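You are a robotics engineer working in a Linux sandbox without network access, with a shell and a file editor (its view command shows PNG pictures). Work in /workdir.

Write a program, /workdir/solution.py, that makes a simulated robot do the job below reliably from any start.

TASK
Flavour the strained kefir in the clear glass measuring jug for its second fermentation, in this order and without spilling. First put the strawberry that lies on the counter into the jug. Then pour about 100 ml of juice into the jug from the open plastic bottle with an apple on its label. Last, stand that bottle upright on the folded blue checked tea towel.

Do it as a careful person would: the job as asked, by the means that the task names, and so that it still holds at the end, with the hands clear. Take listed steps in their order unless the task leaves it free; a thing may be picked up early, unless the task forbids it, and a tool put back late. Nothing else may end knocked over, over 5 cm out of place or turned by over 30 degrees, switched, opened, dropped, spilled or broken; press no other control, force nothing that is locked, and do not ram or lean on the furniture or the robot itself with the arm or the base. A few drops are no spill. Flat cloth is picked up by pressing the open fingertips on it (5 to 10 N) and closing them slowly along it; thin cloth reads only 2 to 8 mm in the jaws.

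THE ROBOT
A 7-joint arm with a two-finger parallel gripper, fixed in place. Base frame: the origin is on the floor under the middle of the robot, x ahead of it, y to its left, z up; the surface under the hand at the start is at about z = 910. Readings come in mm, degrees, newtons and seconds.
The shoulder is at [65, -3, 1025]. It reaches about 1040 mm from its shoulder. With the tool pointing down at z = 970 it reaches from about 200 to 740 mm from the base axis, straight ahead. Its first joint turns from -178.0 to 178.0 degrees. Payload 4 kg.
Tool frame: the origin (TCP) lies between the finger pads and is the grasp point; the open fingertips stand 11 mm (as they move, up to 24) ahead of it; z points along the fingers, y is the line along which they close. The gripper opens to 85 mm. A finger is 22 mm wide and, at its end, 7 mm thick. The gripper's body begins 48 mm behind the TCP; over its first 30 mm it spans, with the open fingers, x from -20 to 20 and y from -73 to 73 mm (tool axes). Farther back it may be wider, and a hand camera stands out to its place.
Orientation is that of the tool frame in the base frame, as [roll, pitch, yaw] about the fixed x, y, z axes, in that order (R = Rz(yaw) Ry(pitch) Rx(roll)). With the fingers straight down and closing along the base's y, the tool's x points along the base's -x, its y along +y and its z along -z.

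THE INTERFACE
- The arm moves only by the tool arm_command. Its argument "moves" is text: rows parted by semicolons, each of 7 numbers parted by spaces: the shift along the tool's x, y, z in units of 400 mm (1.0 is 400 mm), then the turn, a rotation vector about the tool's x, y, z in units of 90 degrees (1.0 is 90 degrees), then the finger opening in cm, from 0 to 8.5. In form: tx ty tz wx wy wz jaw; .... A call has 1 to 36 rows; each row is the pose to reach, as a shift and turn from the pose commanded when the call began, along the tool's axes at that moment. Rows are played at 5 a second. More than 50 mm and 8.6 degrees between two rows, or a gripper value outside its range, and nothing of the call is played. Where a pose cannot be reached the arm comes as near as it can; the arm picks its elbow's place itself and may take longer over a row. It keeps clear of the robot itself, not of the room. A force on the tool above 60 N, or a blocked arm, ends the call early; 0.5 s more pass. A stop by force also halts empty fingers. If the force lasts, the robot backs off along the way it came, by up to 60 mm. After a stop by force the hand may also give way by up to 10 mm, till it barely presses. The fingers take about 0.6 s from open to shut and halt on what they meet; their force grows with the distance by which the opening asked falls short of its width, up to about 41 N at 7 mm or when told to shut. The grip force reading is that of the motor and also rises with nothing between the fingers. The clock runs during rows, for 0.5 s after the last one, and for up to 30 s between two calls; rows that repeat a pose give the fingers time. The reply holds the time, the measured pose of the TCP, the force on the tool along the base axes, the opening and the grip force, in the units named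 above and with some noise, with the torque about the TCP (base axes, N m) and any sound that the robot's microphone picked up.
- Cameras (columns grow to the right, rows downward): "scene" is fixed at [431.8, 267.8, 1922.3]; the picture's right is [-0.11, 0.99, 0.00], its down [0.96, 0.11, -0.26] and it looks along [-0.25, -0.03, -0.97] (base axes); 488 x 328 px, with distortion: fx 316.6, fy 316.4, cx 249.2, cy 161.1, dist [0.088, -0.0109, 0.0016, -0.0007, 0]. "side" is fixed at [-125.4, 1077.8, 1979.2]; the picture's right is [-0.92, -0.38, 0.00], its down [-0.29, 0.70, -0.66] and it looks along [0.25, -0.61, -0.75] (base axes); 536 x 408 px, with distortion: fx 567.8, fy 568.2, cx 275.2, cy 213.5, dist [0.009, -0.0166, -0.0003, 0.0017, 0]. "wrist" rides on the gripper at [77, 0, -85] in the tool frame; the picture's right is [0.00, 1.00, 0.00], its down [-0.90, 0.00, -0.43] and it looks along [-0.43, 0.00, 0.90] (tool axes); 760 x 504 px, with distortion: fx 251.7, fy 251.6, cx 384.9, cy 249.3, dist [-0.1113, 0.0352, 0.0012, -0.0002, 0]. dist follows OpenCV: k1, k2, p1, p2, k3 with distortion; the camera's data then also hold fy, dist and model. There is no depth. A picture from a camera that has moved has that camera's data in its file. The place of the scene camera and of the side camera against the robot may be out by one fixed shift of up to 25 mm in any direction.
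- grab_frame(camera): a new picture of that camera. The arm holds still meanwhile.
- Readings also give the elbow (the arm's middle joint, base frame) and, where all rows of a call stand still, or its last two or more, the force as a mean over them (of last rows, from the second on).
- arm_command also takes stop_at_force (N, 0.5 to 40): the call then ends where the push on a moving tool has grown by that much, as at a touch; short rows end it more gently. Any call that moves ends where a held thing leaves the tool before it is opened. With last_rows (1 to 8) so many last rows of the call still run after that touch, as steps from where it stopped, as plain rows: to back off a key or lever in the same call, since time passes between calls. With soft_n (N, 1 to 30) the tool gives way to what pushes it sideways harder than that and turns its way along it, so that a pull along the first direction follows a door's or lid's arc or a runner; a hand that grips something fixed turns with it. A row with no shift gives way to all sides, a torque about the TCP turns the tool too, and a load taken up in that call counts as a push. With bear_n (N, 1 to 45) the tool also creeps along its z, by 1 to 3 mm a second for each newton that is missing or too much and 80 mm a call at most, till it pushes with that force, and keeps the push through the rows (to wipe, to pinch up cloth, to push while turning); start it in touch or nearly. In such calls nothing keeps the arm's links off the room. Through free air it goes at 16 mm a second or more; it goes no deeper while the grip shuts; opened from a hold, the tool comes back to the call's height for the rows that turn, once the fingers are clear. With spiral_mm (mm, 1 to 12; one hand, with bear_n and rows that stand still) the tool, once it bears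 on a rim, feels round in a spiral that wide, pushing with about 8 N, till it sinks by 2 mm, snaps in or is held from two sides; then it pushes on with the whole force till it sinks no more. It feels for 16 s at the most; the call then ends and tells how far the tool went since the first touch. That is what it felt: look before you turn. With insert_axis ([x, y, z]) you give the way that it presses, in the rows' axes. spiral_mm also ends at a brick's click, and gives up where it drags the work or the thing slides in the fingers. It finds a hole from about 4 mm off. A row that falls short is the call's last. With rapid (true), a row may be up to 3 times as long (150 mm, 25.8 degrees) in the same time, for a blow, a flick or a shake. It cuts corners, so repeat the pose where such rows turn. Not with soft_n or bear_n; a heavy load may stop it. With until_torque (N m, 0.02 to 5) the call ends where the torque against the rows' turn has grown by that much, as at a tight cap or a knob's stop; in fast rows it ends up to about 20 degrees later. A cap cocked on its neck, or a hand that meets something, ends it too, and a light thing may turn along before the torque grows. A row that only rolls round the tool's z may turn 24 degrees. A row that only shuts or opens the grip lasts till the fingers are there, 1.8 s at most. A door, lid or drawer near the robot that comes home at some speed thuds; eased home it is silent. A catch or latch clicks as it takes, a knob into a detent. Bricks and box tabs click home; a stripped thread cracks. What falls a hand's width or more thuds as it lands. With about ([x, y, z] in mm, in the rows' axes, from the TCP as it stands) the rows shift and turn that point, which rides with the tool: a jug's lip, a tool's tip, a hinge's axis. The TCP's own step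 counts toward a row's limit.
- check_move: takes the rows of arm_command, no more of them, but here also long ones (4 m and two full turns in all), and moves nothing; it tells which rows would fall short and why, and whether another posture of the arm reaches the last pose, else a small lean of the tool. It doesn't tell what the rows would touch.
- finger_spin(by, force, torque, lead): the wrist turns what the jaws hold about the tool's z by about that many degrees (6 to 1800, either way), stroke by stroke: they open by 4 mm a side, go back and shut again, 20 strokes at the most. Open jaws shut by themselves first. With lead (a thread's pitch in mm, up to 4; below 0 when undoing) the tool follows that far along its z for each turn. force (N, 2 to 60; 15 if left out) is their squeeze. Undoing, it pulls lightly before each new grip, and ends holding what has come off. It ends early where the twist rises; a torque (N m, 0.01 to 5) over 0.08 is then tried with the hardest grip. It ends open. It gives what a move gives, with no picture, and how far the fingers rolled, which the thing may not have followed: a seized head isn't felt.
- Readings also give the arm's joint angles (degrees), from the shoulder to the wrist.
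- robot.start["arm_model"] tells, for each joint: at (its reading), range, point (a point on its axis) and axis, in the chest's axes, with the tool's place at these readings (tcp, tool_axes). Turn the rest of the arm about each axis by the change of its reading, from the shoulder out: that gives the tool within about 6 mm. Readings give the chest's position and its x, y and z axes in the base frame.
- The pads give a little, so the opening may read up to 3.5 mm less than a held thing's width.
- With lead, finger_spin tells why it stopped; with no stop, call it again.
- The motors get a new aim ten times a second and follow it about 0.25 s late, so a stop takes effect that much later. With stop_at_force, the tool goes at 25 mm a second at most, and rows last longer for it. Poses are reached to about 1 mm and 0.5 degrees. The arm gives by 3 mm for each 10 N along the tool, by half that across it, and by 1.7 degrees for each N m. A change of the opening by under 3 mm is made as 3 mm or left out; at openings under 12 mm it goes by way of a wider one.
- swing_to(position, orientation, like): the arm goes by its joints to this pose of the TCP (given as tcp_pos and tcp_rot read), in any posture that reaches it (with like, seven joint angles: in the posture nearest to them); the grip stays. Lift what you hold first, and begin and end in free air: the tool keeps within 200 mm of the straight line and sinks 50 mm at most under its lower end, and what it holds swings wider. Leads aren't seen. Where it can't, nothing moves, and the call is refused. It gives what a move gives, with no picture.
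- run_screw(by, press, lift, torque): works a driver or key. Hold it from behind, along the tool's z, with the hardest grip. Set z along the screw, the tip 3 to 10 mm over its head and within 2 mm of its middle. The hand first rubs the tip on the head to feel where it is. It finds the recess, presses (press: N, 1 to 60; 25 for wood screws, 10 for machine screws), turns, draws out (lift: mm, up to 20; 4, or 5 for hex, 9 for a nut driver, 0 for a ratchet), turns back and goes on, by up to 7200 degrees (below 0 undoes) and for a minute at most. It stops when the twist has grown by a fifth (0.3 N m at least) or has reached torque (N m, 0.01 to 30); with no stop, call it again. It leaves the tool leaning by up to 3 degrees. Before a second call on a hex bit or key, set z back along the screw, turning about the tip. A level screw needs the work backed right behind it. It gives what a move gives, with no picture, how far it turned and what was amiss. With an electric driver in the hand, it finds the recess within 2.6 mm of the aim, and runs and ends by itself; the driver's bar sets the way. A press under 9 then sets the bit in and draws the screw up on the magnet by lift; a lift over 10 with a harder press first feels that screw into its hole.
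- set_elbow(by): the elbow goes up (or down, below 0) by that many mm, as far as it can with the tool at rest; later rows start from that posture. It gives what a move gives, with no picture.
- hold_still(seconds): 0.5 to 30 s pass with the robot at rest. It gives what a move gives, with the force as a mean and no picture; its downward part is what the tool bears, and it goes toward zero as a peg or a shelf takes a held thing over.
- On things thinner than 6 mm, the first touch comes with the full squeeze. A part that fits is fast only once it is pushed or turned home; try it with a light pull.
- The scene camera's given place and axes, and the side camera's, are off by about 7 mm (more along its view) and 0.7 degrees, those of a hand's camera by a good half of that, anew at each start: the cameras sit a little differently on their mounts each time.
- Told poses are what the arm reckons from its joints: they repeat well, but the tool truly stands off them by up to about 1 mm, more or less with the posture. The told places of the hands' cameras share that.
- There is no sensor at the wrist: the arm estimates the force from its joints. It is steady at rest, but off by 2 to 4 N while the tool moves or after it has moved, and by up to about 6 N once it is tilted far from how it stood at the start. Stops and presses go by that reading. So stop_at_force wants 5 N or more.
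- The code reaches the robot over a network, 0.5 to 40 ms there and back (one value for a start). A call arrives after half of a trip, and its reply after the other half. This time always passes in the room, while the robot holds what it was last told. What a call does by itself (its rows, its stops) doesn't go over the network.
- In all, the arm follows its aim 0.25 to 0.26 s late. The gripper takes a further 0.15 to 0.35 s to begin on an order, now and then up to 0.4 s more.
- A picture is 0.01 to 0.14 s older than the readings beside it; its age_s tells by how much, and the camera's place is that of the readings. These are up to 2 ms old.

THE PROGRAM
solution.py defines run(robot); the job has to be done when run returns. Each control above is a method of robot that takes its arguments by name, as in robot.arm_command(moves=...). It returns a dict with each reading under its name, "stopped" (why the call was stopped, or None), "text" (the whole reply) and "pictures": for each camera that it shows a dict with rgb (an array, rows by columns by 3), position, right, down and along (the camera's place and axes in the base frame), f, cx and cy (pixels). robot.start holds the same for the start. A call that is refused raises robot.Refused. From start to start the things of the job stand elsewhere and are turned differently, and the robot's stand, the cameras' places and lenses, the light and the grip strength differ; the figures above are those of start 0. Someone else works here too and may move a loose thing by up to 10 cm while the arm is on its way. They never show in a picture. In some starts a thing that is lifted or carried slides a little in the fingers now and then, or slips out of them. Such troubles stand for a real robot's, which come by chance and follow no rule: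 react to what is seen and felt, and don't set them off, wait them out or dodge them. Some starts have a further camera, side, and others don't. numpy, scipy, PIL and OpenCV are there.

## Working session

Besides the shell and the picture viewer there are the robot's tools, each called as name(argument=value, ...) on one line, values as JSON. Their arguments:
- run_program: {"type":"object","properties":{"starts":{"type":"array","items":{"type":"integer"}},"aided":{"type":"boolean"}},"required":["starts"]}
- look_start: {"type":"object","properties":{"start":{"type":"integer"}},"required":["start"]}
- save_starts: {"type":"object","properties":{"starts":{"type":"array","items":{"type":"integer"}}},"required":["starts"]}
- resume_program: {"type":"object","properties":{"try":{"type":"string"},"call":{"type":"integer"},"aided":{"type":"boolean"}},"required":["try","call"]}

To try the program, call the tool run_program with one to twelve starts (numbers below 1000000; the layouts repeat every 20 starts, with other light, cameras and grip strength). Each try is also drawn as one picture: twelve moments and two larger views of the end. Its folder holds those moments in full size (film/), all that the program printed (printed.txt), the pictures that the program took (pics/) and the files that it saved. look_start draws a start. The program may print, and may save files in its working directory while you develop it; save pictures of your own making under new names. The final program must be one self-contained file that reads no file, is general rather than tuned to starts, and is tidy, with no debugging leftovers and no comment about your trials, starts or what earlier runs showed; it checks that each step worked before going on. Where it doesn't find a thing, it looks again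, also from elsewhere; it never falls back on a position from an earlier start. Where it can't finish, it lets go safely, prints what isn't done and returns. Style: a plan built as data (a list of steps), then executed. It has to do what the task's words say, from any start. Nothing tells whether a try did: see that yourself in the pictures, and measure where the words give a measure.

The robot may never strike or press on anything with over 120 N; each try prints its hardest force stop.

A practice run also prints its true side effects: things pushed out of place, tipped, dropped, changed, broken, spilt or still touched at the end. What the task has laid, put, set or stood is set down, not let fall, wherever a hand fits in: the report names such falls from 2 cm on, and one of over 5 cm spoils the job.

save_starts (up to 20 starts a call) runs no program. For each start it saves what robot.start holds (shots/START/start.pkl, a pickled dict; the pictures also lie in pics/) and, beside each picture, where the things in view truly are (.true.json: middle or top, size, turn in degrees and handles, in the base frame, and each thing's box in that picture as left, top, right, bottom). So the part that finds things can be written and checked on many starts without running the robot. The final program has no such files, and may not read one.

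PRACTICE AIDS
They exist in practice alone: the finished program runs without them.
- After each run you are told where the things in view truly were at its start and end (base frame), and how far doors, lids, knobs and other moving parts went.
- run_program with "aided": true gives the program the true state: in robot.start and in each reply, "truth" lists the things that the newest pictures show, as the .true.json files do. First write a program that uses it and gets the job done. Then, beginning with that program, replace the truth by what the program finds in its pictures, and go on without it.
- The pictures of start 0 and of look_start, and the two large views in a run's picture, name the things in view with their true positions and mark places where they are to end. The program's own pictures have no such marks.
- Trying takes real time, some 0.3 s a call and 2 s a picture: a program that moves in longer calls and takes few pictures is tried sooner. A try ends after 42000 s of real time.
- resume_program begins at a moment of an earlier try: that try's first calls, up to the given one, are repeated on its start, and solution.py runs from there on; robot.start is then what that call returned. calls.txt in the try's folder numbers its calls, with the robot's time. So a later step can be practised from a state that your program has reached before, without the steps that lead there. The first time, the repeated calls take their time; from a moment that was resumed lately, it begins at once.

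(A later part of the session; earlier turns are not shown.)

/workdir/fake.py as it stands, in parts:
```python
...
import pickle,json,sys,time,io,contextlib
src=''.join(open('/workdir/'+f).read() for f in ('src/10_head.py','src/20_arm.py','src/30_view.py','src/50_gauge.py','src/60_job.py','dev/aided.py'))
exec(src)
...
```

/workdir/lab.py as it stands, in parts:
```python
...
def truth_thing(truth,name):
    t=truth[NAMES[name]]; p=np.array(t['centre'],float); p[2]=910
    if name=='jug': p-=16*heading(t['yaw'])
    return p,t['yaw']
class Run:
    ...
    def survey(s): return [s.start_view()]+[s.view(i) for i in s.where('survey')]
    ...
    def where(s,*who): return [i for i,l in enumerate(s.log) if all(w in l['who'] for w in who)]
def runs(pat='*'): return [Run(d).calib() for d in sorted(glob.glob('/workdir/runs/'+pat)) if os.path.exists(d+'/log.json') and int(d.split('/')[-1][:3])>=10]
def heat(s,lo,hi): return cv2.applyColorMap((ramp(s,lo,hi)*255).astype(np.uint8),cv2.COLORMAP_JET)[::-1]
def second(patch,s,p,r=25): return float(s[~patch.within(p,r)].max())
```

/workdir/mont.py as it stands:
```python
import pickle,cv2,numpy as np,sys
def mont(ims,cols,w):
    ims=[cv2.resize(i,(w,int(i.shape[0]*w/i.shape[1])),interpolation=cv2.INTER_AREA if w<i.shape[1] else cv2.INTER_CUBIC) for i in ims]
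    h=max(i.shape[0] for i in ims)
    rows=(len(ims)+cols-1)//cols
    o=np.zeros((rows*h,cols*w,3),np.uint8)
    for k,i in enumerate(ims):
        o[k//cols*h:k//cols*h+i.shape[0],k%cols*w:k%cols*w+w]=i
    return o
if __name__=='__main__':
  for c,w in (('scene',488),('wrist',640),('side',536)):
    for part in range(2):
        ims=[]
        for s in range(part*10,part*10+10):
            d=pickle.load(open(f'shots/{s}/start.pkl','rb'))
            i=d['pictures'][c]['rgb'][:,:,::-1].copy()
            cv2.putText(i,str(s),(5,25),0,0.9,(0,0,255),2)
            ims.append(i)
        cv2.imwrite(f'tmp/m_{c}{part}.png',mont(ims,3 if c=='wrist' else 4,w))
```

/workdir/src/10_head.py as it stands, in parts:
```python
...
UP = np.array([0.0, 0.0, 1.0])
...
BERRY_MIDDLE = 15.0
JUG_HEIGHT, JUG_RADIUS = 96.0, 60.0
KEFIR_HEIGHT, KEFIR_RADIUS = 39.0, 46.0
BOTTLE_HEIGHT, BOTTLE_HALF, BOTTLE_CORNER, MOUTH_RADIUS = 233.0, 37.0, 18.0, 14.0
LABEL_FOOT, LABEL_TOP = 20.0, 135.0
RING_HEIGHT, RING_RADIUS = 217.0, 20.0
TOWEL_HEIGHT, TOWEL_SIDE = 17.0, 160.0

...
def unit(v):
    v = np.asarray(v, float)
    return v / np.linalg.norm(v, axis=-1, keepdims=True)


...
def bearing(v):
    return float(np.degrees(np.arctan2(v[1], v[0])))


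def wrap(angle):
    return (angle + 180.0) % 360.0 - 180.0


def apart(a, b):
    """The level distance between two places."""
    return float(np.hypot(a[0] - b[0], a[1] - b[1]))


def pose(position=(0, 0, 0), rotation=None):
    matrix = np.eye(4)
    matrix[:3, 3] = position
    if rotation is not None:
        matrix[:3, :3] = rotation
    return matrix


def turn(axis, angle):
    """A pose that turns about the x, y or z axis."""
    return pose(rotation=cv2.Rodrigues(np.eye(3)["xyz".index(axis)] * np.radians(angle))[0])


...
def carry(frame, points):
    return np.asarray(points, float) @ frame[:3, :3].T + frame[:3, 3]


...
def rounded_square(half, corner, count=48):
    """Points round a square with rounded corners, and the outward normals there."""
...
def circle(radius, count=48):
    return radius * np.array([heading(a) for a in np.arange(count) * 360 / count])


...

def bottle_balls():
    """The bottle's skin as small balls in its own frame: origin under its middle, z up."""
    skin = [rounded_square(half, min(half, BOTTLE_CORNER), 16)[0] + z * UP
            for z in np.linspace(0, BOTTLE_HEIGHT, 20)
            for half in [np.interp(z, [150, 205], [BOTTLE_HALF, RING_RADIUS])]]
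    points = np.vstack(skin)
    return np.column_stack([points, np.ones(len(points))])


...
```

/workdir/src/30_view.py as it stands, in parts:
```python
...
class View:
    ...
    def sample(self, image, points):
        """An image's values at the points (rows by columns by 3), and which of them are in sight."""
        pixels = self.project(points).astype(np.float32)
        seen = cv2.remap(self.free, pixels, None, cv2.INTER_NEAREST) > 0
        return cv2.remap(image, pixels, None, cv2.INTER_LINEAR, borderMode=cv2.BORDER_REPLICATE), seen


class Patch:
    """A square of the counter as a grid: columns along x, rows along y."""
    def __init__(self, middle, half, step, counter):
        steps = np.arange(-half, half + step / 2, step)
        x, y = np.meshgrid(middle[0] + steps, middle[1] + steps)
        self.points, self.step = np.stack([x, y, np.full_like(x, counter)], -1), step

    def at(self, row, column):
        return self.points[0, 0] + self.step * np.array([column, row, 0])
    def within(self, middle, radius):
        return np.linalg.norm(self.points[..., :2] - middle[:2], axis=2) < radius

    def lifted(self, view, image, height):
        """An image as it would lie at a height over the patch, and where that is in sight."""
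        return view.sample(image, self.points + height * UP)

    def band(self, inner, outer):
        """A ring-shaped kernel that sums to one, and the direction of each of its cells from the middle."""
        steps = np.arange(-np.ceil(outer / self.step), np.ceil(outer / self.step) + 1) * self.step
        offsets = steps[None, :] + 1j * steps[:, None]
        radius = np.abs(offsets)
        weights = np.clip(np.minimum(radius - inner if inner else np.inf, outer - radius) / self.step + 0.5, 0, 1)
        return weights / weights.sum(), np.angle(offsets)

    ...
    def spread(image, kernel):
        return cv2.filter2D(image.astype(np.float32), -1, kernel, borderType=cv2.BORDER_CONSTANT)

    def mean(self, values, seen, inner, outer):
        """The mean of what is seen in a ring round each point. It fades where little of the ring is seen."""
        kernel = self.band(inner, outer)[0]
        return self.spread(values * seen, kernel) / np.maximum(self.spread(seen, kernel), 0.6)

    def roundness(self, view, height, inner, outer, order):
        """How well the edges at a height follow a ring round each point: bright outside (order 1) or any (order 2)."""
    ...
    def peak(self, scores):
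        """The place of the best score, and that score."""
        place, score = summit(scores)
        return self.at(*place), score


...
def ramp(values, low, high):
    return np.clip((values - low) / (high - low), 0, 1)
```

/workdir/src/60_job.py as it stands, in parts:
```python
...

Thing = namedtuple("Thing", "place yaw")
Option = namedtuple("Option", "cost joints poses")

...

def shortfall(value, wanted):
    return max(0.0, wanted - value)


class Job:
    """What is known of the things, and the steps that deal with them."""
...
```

View /workdir/tmp/a.png

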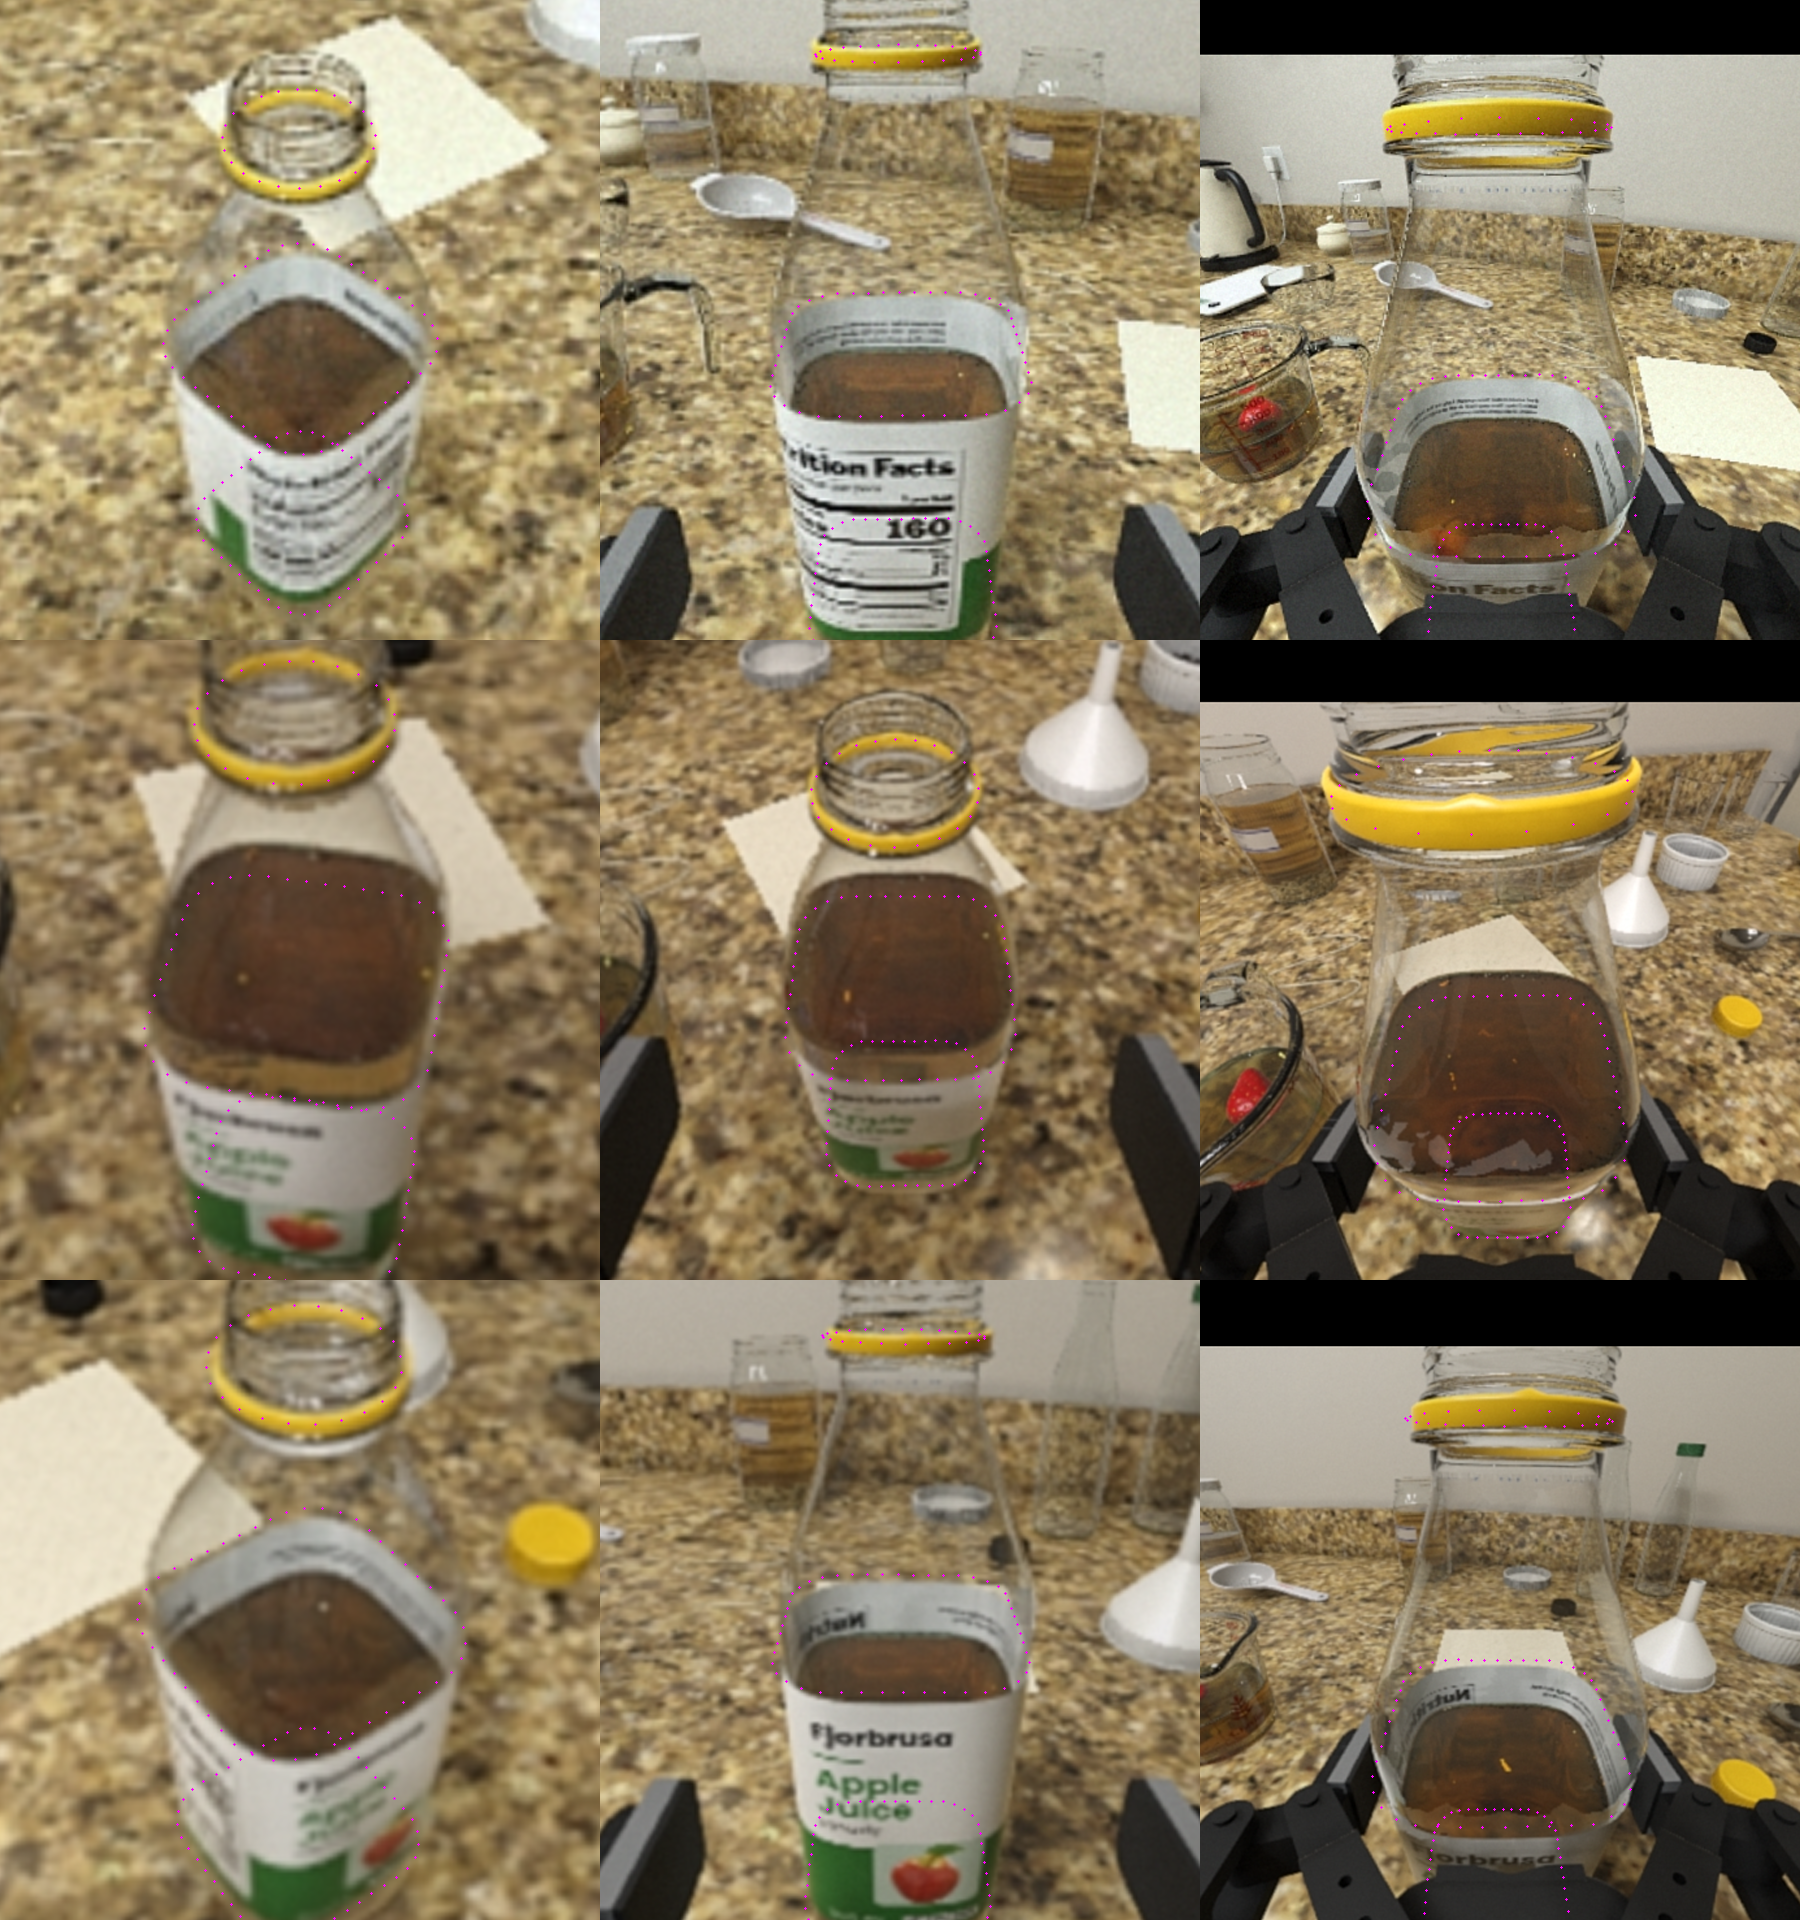

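```bash
cd /workdir; python3 - <<'E'
s=open('src/10_head.py').read()
s=s.replace("KEFIR_HEIGHT, KEFIR_RADIUS = 39.0, 46.0","KEFIR_HEIGHT, KEFIR_RADIUS = 45.0, 45.7")
s=s.replace("LABEL_FOOT, LABEL_TOP = 20.0, 135.0","LABEL_TOP = 133.0")
s=s.replace("JUG_HEIGHT, JUG_RADIUS = 96.0, 60.0","JUG_HEIGHT, JUG_RADIUS = 96.0, 62.0")
open('src/10_head.py','w').write(s)
s=open('src/60_job.py').read()
s=s.replace('Thing = namedtuple("Thing", "place yaw")\n','')
open('src/60_job.py','w').write(s)
E
cat > src/40_find.py <<'E'

# ---------------------------------------------------------------- finding the things

Thing = namedtuple("Thing", "place yaw")


def pooled(views, patch, scores):
    """The views' scores over a patch as one: a view counts where it sees the counter steeply."""
    total, weight = 0.0, 0.0
    for view in views:
        steep = ramp(unit(view.place - patch.points)[..., 2], 0.35, 0.85)
        share = steep * patch.spread(patch.lifted(view, view.light, KEFIR_HEIGHT)[1], patch.band(0, 30)[0])
        if share.max() > 0.05:
            total, weight = total + share * scores(view, patch), weight + share
    return np.where(patch.wanted, total / np.maximum(weight, 0.25 if len(views) == 1 else 1.3), 0.0)


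def by_nearness(views, place):
    return sorted(views, key=lambda view: np.linalg.norm(view.place - place))


def blob_at(mask, patch, place):
    """The points of the mask's connected part that lies nearest to a place."""
    labels = cv2.connectedComponents(mask.astype(np.uint8))[1]
    distance = np.where(mask, np.linalg.norm(patch.points - place, axis=2), np.inf)
    return mask & (labels == labels.flat[np.argmin(distance)])


def berry_scores(view, patch):
    """A red spot of a strawberry's size with nothing red round it."""
    red, seen = patch.lifted(view, ramp(view.red, 0.45, 0.9), BERRY_MIDDLE)
    return patch.mean(red, seen, 0, 14) - 2 * patch.mean(red, seen, 29, 38)


def find_berry(views, patch):
    """The middle of the red outline, and the direction from there to the green leaves."""
    place, score = patch.peak(pooled(views, patch, berry_scores))
    if score < 0.25:
        return None
    close = Patch(place, 45, 0.5, place[2])
    view = max(views, key=lambda view: berry_scores(view, close)[90, 90] * unit(view.place - place)[2] ** 2)
    red, seen = close.lifted(view, view.red, BERRY_MIDDLE)
    body = blob_at(seen & (red > 0.55), close, place)
    if body.sum() * close.step ** 2 < 250:
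        return None
    outline = cv2.convexHull(close.points[body][:, :2].astype(np.float32))
    moments = cv2.moments(outline)
    place = np.array([moments["m10"] / moments["m00"], moments["m01"] / moments["m00"], place[2]])
    green = close.lifted(view, ramp(view.yellow - view.red, 0.3, 0.7) * (view.red < -0.15), BERRY_MIDDLE)[0]
    green = green * seen * close.within(place, 30)
    leaves = np.tensordot(green, close.points, 2) / max(green.sum(), 1)
    return Thing(place, bearing(leaves - close.points[body].mean(axis=0)) if green.sum() > 8 else None)


def towel_scores(view, patch):
    """A blue area of the towel's size with nothing blue round it."""
    blue, seen = patch.lifted(view, ramp(-view.warm, 0.75, 1.05), TOWEL_HEIGHT)
    return patch.mean(blue, seen, 0, 90) - patch.mean(blue, seen, 120, 140)


def find_towel(views, patch):
    """The square of the towel's size that covers most of the blue and none of the counter."""
    place, score = patch.peak(pooled(views, patch, towel_scores))
    if score < 0.2:
        return None
    close = Patch(place, 180, 2.0, place[2])

    def cloth(view, area):
        blue, seen = area.lifted(view, ramp(-view.warm, 0.75, 1.05), TOWEL_HEIGHT - 3)
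        return np.where(seen, cv2.morphologyEx(blue * seen, cv2.MORPH_CLOSE, np.ones((11, 11))) - 0.4, 0)

    evidence, fits = pooled(views, close, cloth), []
    for yaw in range(0, 90, 3):
        square = np.zeros((121, 121), np.float32)
        cv2.fillConvexPoly(square, np.round(cv2.boxPoints(((60, 60), (TOWEL_SIDE / 2,) * 2, yaw))).astype(int), 1)
        fits.append((*close.peak(close.spread(evidence, square / square.sum())), yaw))
    place, score, yaw = max(fits, key=lambda fit: fit[1])
    return Thing(place, yaw) if score > 0.15 else None


def jug_scores(view, patch, rise=0.0):
    """The dark disc of the kefir, with the rings of the glass rim above it."""
    level, radius = KEFIR_HEIGHT + rise, KEFIR_RADIUS + rise / 7
    light, seen = patch.lifted(view, view.light - np.median(view.light[view.free > 0]), level)
    darker = patch.mean(light, seen, radius + 3, radius + 12) - patch.mean(light, seen, radius - 16, radius - 2)
    disc = patch.roundness(view, level, radius - 2, radius + 2, 1)
    rim = patch.roundness(view, JUG_HEIGHT - 4, JUG_RADIUS - 10, JUG_RADIUS, 2)
    return np.minimum(disc, 2.5 * rim) + np.minimum(1.5 * rim, 1.5 * disc) + 0.5 * np.clip(darker, 0, 0.35)


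def find_jug(views, patch, rise=0.0):
    place, score = patch.peak(pooled(views, patch, lambda view, area: jug_scores(view, area, rise)))
    return Thing(place, None) if score > 0.62 else None


def bottle_scores(view, patch):
    """The yellow ring at the neck, with the white label under it."""
    yellow, seen = patch.lifted(view, ring_colour(view), RING_HEIGHT)
    ring = patch.mean(yellow, seen, RING_RADIUS - 3, RING_RADIUS + 1) - np.maximum(
        patch.mean(yellow, seen, 0, RING_RADIUS - 9), patch.mean(yellow, seen, RING_RADIUS + 5, RING_RADIUS + 11))
    white, seen = patch.lifted(view, label_colour(view), LABEL_TOP - 10)
    label = patch.mean(white, seen, BOTTLE_HALF - 1, BOTTLE_HALF + 5) - patch.mean(white, seen, 0, 20)
    return ring + 0.3 * label


def ring_colour(view):
    return ramp(view.yellow - np.abs(view.red), -0.1, 0.7)


def label_colour(view):
    return ramp(-view.warm, 0.1, 0.45)


class BottleFit:
    """Rates poses of the bottle by how well its ring and the top edge of its label match a view."""

    def __init__(self, view):
        self.view, self.ring, self.label = view, ring_colour(view), label_colour(view)

    def contrast(self, image, poses, points, offsets):
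        """For each pose, the image's mean at the points less its mean at the points shifted by the offsets."""
        spots = np.einsum("nij,mj->nmi", poses[:, :3, :3], np.vstack([points, *(points + o for o in offsets)]))
        values, seen = self.view.sample(image, spots + poses[:, None, :3, 3])
        values, seen = (a.reshape(len(poses), -1, len(points)) for a in (values, seen))
        return ((values[:, 0] - values[:, 1:].mean(axis=1)) * seen.all(axis=1)).mean(axis=1)

    def parts(self, poses, slack):
        ring = circle(RING_RADIUS - 0.5, 32)
        flanks = [(3 + slack) * UP, -(3 + slack) * UP, ring * (slack + 1) / RING_RADIUS]
        edge, outward = rounded_square(BOTTLE_HALF - 1, BOTTLE_CORNER)
        return (self.contrast(self.ring, poses, ring + RING_HEIGHT * UP, flanks),
                self.contrast(self.label, poses, edge + (LABEL_TOP - slack) * UP, [2 * slack * UP]),
                self.contrast(self.label, poses, edge - slack * outward + (LABEL_TOP - 8) * UP, [2 * slack * outward]))

    def scores(self, poses, slack):
        return sum(self.parts(poses, slack))

    def best(self, posed, spans):
        """The parameters of the best pose, sought in ever finer grids within their spans, and its score."""
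        middle, spans = np.zeros(len(spans)), np.array(spans, float)
        for count, slack in ((11, 4.0), (7, 2.5), (5, 1.5), (5, 1.0)):
            trials = middle + spans * np.array(list(itertools.product(np.linspace(-1, 1, count), repeat=len(spans))))
            scores = self.scores(np.array([posed(*trial) for trial in trials]), slack)
            middle, spans = trials[np.argmax(scores)], spans * 2.4 / (count - 1)
        return middle, float(self.scores(posed(*middle)[None], 2.5)[0])


def track_bottle(view, near, turn_span=15.0):
    """The bottle where it stands close to a known pose, or None."""
    (x, y, yaw), score = BottleFit(view).best(
        lambda x, y, yaw: pose(near.place + (x, y, 0)) @ turn("z", near.yaw + yaw), (14, 14, turn_span))
    track_bottle.score = score
    return Thing(near.place + (x, y, 0), near.yaw + yaw) if score > 0.3 else None


def find_bottle(views, patch):
    place, score = patch.peak(pooled(views, patch, bottle_scores))
    if score < 0.1:
        return None
    aslant = sorted(views, key=lambda view: abs(unit(view.place - place - LABEL_TOP * UP)[2] - 0.8))
    return next(filter(None, (track_bottle(view, Thing(place, 0.0), 45.0) for view in aslant)), None)


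FINDERS = {"bottle": find_bottle, "jug": find_jug, "towel": find_towel, "strawberry": find_berry}

E
python3 - <<'E'
s=open('/workdir/src/30_view.py').read()
s=s.replace('''        self.points, self.step = np.stack([x, y, np.full_like(x, counter)], -1), step
''','''        self.points, self.step = np.stack([x, y, np.full_like(x, counter)], -1), step
        self.wanted = np.ones(x.shape, bool)
''')
open('/workdir/src/30_view.py','w').write(s)
E
cat > t_survey.py <<'E'
from lab import *
np.set_printoptions(precision=2)
ims=[]
for r in runs(sys.argv[1] if len(sys.argv)>1 else '*'):
    sv=r.survey(); T=r.log[0]['truth']; base=np.array([60,0,0.])
    patch=Patch((420,60),760,2.5,r.rig.counter); patch.wanted=patch.within(base,830)&~patch.within(base,230); o=''
    t=time.time()
    for n,sc in (('bottle',bottle_scores),('jug',jug_scores),('towel',towel_scores),('strawberry',berry_scores)):
        S=pooled(sv,patch,sc); P,yaw=truth_thing(T,n)
        f=FINDERS[n](sv,patch); b=S[patch.within(P,25)].max(); s2=second(patch,S,P,90 if n=='towel' else 35)
        o+=' | %s %.2f/%.2f '%(n[:3],b,s2)+('None' if f is None else 'e%.1f'%apart(f.place,P)+('' if f.yaw is None else ' y%.0f'%((f.yaw-yaw+45)%90-45 if n!='strawberry' else wrap(f.yaw-yaw))))
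        if n=='bottle': o+=' s%.2f'%track_bottle.score
        ims.append(heat(S,0,b))
    print(r.d[-11:],o,'%.1fs'%(time.time()-t))
cv2.imwrite('tmp/a.png',mont(ims[:16],4,450))
E
python3 t_survey.py
```

```text
/010_start0  | bot 0.37/0.13 e0.8 y-0 s0.81 | jug 1.08/0.45 e2.6 | tow 0.37/0.09 e3.3 y1 | str 0.93/0.00 e2.7 7.5s
010_start16  | bot 0.40/0.14 e0.5 y-5 s0.64 | jug 1.02/0.47 e3.5 | tow 0.35/0.11 e6.3 y-10 | str 0.87/0.02 e2.7 7.9s
/010_start8  | bot 0.33/0.15 e1.6 y3 s0.44 | jug 0.91/0.56 e2.9 | tow 0.35/0.12 e14.3 y-4 | str 0.72/0.10 e3.0 y-12 7.6s
```

View /workdir/tmp/a.png

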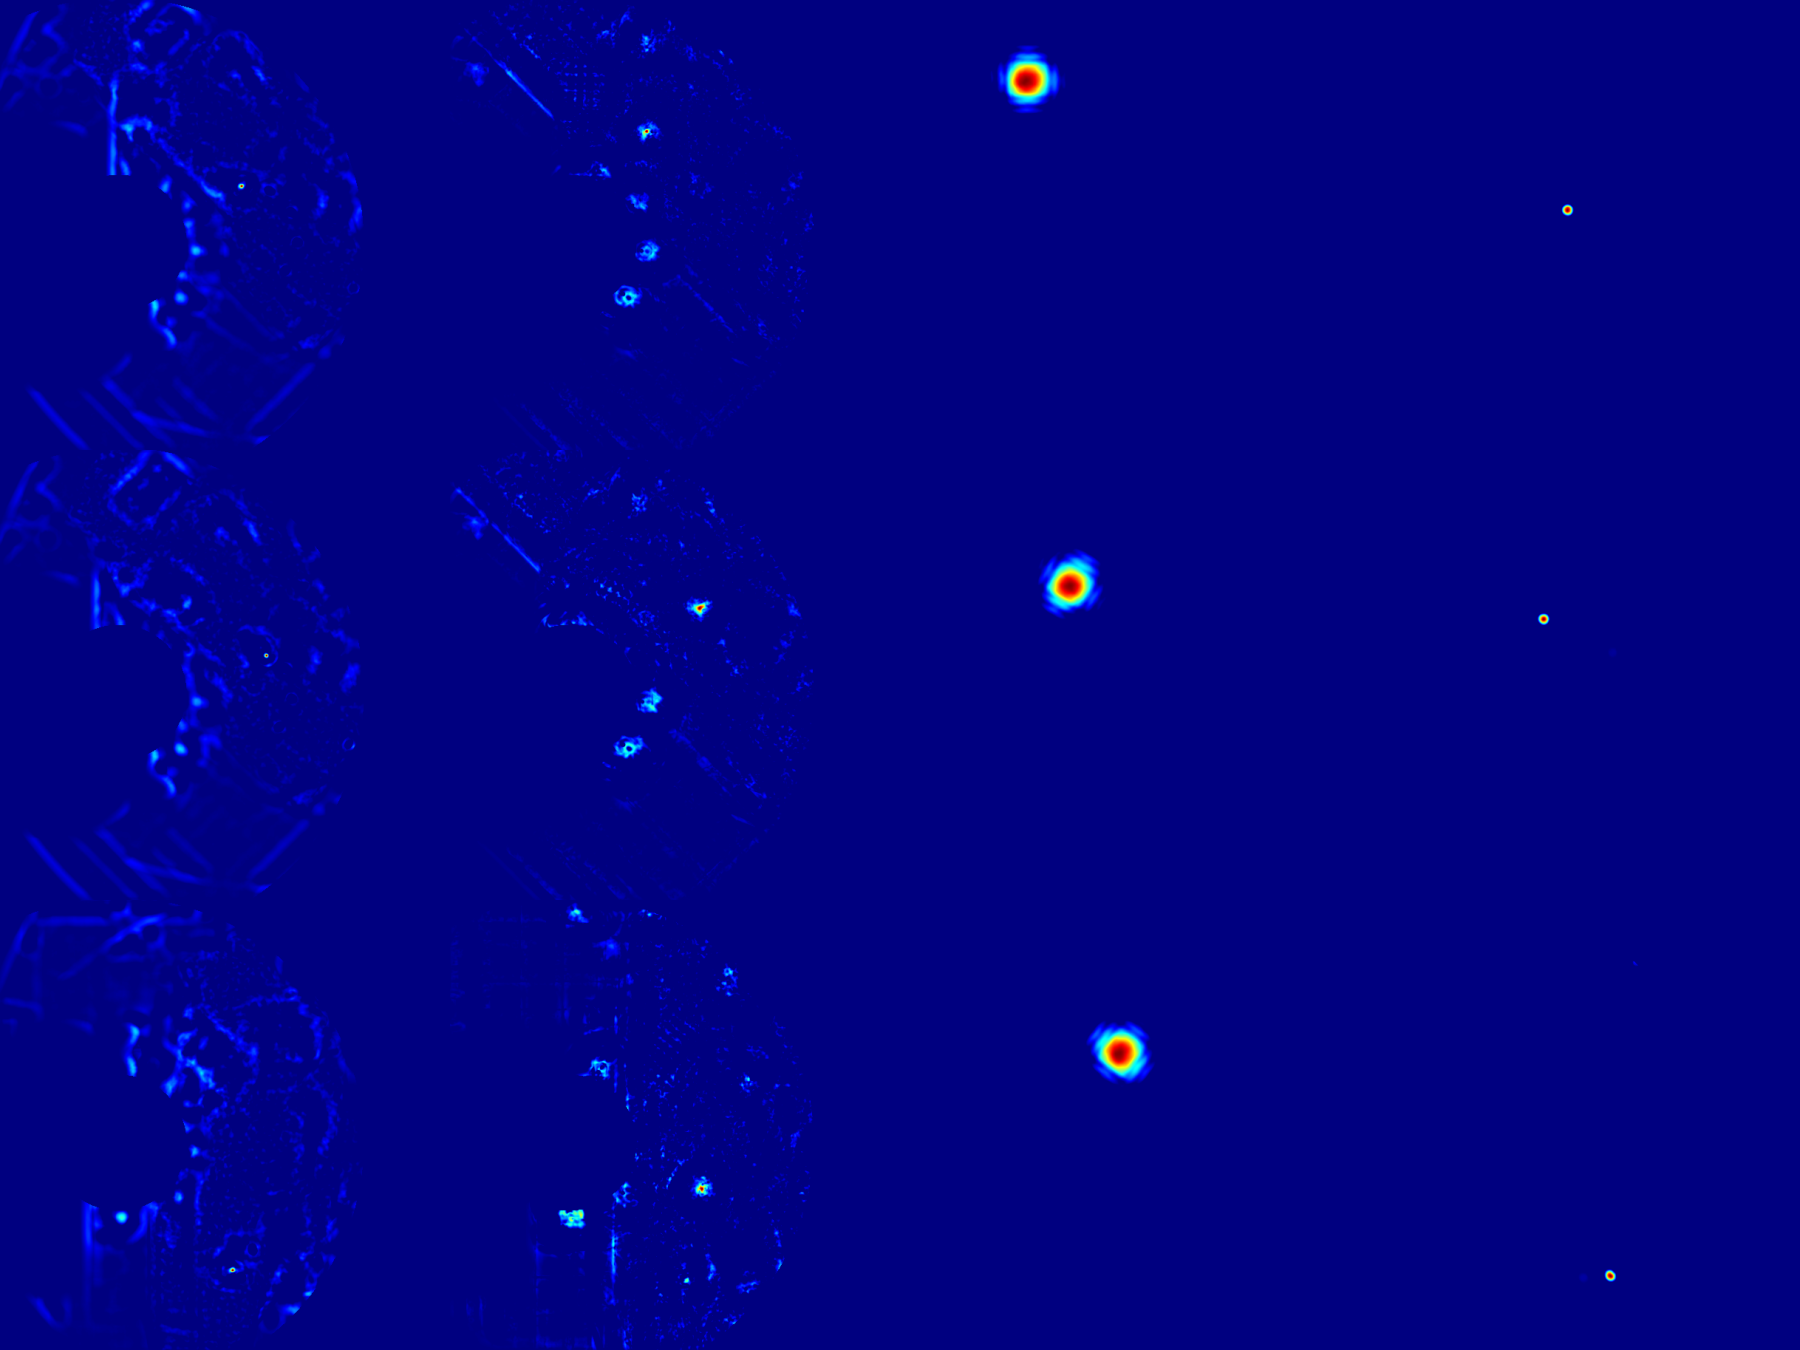

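```bash
cd /workdir; python3 - <<'E'
from lab import *
ims=[]
for r in runs():
    P,yaw=truth_thing(r.log[0]['truth'],'towel'); close=Patch(P,150,1.5,910)
    for v in by_nearness(r.survey(),P)[:2]+[r.view(r.where('peek','stand_bottle')[0])]:
        im,s=close.lifted(v,v.rgb,14); im=im[:,:,::-1].copy(); im[~s]//=2
        cv2.polylines(im,[np.round(cv2.boxPoints(((100,100),(158/1.5,164/1.5),yaw))).astype(int)],True,(0,0,255))
        ims+=[im[::-1],heat(-close.lifted(v,v.warm,14)[0],0,1.5)]
cv2.imwrite('tmp/a.png',mont(ims,6,300))
E
```

```text
(no output)
```

View /workdir/tmp/a.png

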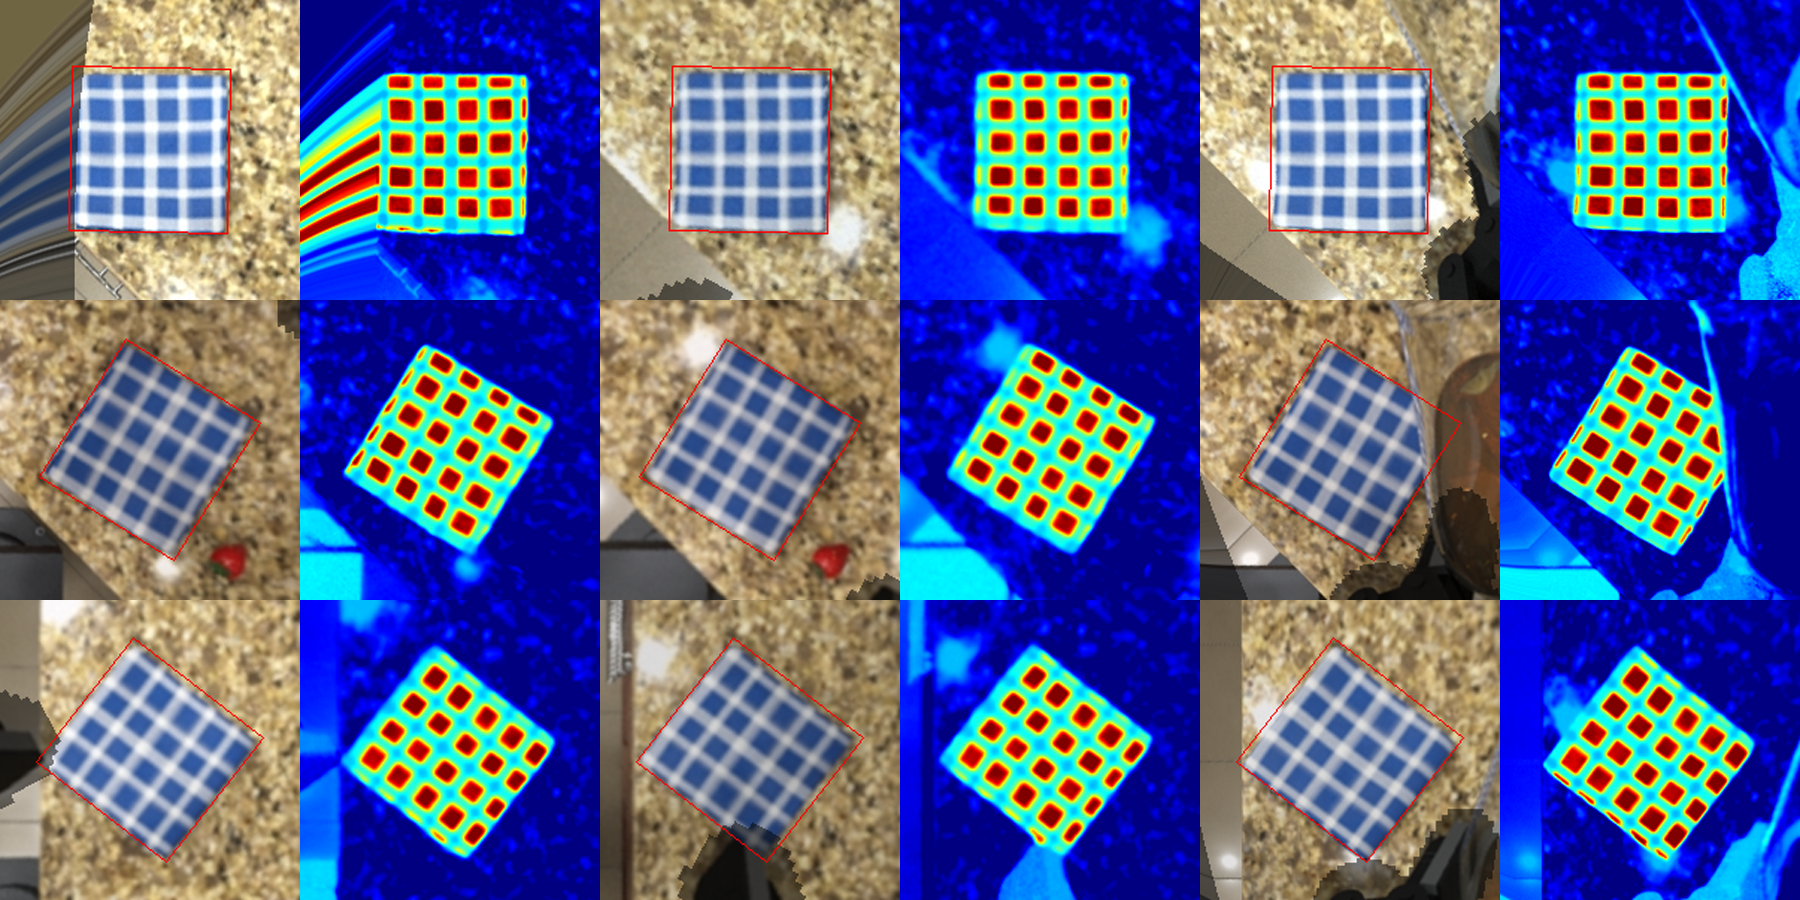

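```bash
cd /workdir; python3 - <<'E'
s=open('src/40_find.py').read()
s=s.replace('''        blue, seen = area.lifted(view, ramp(-view.warm, 0.75, 1.05), TOWEL_HEIGHT - 3)
        return np.where(seen, cv2.morphologyEx(blue * seen, cv2.MORPH_CLOSE, np.ones((11, 11))) - 0.4, 0)
''','''        cool, seen = area.lifted(view, ramp(-view.warm, 0.2, 0.7), TOWEL_HEIGHT - 3)
        return seen * (cool - 0.5)
''')
s=s.replace('''    return np.minimum(disc, 2.5 * rim) + np.minimum(1.5 * rim, 1.5 * disc) + 0.5 * np.clip(darker, 0, 0.35)
''','''    grey = patch.mean(*patch.lifted(view, label_colour(view), level), 0, radius)
    return (np.minimum(disc, 2.5 * rim) + 1.5 * np.minimum(rim, disc) + 0.5 * np.clip(darker, 0, 0.35)
            - shortfall(0.3 - grey, 0))
''')
s=s.replace('''FINDERS = {''','''def held_bottle(view, tool, held):
    """The bottle's pose in the tool frame, as it has slid or swivelled between the pads, or None."""
    grip = np.linalg.inv(held)[:3, 3]

    def slid(ahead, up, pitch):
        return held @ pose(grip + (ahead, 0, up)) @ turn("y", pitch) @ pose(-grip)

    change, score = BottleFit(view).best(lambda *change: tool @ slid(*change), (12, 20, 10))
    held_bottle.score, held_bottle.change = score, change
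    return slid(*change) if score > 0.3 else None


def juice_level(view, bottle):
    """The height of the juice in the upright bottle: where the far edge of its dark surface lies."""
    heights = np.arange(45, 185, 0.25)
    edge, outward = rounded_square(1.0, BOTTLE_CORNER / BOTTLE_HALF, 96)
    far = edge[outward[:, 0] > 0.3]
    points = bottle_half(heights)[:, None, None] * far * 0.97 + heights[:, None, None] * UP
    light, seen = view.sample(view.light, carry(bottle, points))
    warm = view.sample(view.warm, carry(bottle, points))[0]
    return heights, light, warm


FINDERS = {''')
open('src/40_find.py','w').write(s)
s=open('src/10_head.py').read()
s=s.replace("TOWEL_SIDE = 17.0, 160.0","TOWEL_SIDE = 17.0, 154.0")
s=s.replace('''def bottle_balls():''','''def bottle_half(height):
    """Half the bottle's width at a height."""
    return np.interp(height, [150, 205], [BOTTLE_HALF, RING_RADIUS])


def bottle_balls():''')
s=s.replace('''    skin = [rounded_square(half, min(half, BOTTLE_CORNER), 16)[0] + z * UP
            for z in np.linspace(0, BOTTLE_HEIGHT, 20)
            for half in [np.interp(z, [150, 205], [BOTTLE_HALF, RING_RADIUS])]]
    points = np.vstack(skin)
''','''    points = np.vstack([rounded_square(bottle_half(z), BOTTLE_CORNER, 16)[0] + z * UP
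                        for z in np.linspace(0, BOTTLE_HEIGHT, 20)])
''')
s=s.replace('''def apart(a, b):''','''def shortfall(value, wanted):
    return np.maximum(0.0, wanted - value)


def apart(a, b):''')
open('src/10_head.py','w').write(s)
s=open('src/60_job.py').read()
s=s.replace('''def shortfall(value, wanted):
    return max(0.0, wanted - value)


''','')
open('src/60_job.py','w').write(s)
E
python3 t_survey.py
python3 - <<'E'
from lab import *
ims=[]
for r in runs():
    for i in r.where('grasp_bottle')[:5]:
        v=r.view(i); P,yaw=truth_thing(v.log['truth'],'bottle')
        f=track_bottle(v,Thing(P+[5,-7,0],yaw+8)); d=(f.place-P)@np.array([unit(v.tool[:3,2]*[1,1,0]),v.tool[:3,1]]).T
        print(v.name,'s%.2f'%track_bottle.score,d,'%.1f'%(f.yaw-yaw),np.round(BottleFit(v).parts((pose(f.place)@turn('z',f.yaw))[None],2.5),2).ravel()*100)
    for i,l in enumerate(r.log):
        if l['held']:
            v=r.view(i); h=held_bottle(v,v.tool,np.array(l['held']))
            print(v.name,l['who'][0],'s%.2f'%held_bottle.score,held_bottle.change)
            if abs((v.tool@h)[2,2])>.99 and l['who'][0]!='stand_bottle':
                H,L,W=juice_level(v,v.tool@h); ims+=[np.hstack([heat(cv2.resize(L,None,fx=3,fy=1),3,5.5),heat(cv2.resize(W,None,fx=3,fy=1),-1,1)])]
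cv2.imwrite('tmp/a.png',mont(ims,9,200))
E
```

```text
/010_start0  | bot 0.37/0.13 e0.8 y-0 s0.81 | jug 1.08/0.38 e2.6 | tow 0.37/0.09 e2.8 y1 | str 0.93/0.00 e2.7 7.7s
010_start16  | bot 0.40/0.14 e0.5 y-5 s0.64 | jug 1.02/0.28 e3.5 | tow 0.35/0.11 e1.6 y-1 | str 0.87/0.02 e2.7 7.9s
/010_start8  | bot 0.33/0.15 e1.6 y3 s0.44 | jug 0.91/0.39 e2.9 | tow 0.35/0.12 e4.4 y-1 | str 0.72/0.10 e3.0 y-12 7.6s
010s0:13 s0.93 [-2.4 -0.3] 1.2 [47. 42.  4.]
010s0:14 s0.93 [-0.4 -1.7] -0.4 [48. 37.  9.]
010s0:15 s1.07 [ 0.3 -0.8] -0.9 [43. 50. 14.]
010s0:16 s1.37 [-0.7 -0.8] -0.6 [68. 53. 16.]
010s0:17 s0.88 [-0.2 -0.6] -4.2 [52. 38. -2.]
010s0:18 grasp_bottle s0.98 [ 8.1  2.6 -0.5]
010s0:19 grasp_bottle s1.05 [ 8.1  2.6 -1. ]
010s0:20 peek s0.91 [ 9.2  2.8 -1.2]
010s0:21 pour s0.71 [ 8.2  3.4 -1.9]
010s0:22 pour s0.98 [14.2 -5.   2.1]
010s0:23 peek s1.01 [11.8 -5.  -0.6]
010s0:24 stand_bottle s0.89 [ 3.2 -4.6  2.8]
010s16:13 s0.74 [ 0.3 -0.6] 2.0 [52. 18.  3.]
010s16:14 s0.67 [-0.2 -0.1] 1.5 [60.  4.  3.]
010s16:15 s0.73 [-0.3  0.2] 0.6 [62.  8.  3.]
010s16:16 s0.68 [-0.1  0.3] -1.1 [58.  5.  5.]
010s16:17 s0.49 [-1.   0.1] -1.8 [45.  4.  0.]
010s16:18 grasp_bottle s0.63 [-3.  -6.4 11.3]
010s16:19 grasp_bottle s0.46 [  6.6 -10.4  12.3]
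010s16:20 peek s0.49 [-7.1 -4.9 11.5]
010s16:21 pour s0.40 [  3.1 -13.2  11.8]
010s16:22 pour s0.46 [  7.3 -13.6  10.3]
010s16:23 peek s0.49 [-11.6  -5.4  13.1]
010s16:24 stand_bottle s0.57 [  0.5 -14.2  11.1]
010s8:13 s0.98 [-1.8  1.6] 0.9 [51. 42.  5.]
010s8:14 s0.82 [-2.5  0.6] 0.2 [47. 23. 12.]
010s8:15 s1.06 [-2.   1.4] -0.9 [40. 52. 15.]
010s8:16 s1.26 [-2.4  1.2] -0.3 [67. 41. 18.]
010s8:17 s0.73 [-2.6  1.9] 0.8 [46. 25.  1.]
010s8:18 grasp_bottle s0.72 [14.   1.   2.2]
010s8:19 grasp_bottle s0.93 [  7.9 -17.8   5.7]
010s8:20 peek s0.55 [ 11.9 -20.   -5.4]
010s8:21 pour s0.54 [-13.7 -21.   12.8]
010s8:22 pour s0.63 [ -6.2 -21.6  13.6]
010s8:23 peek s0.65 [  6.8 -23.2   9.9]
010s8:24 stand_bottle s0.69 [  6.8 -22.6  11.2]
```

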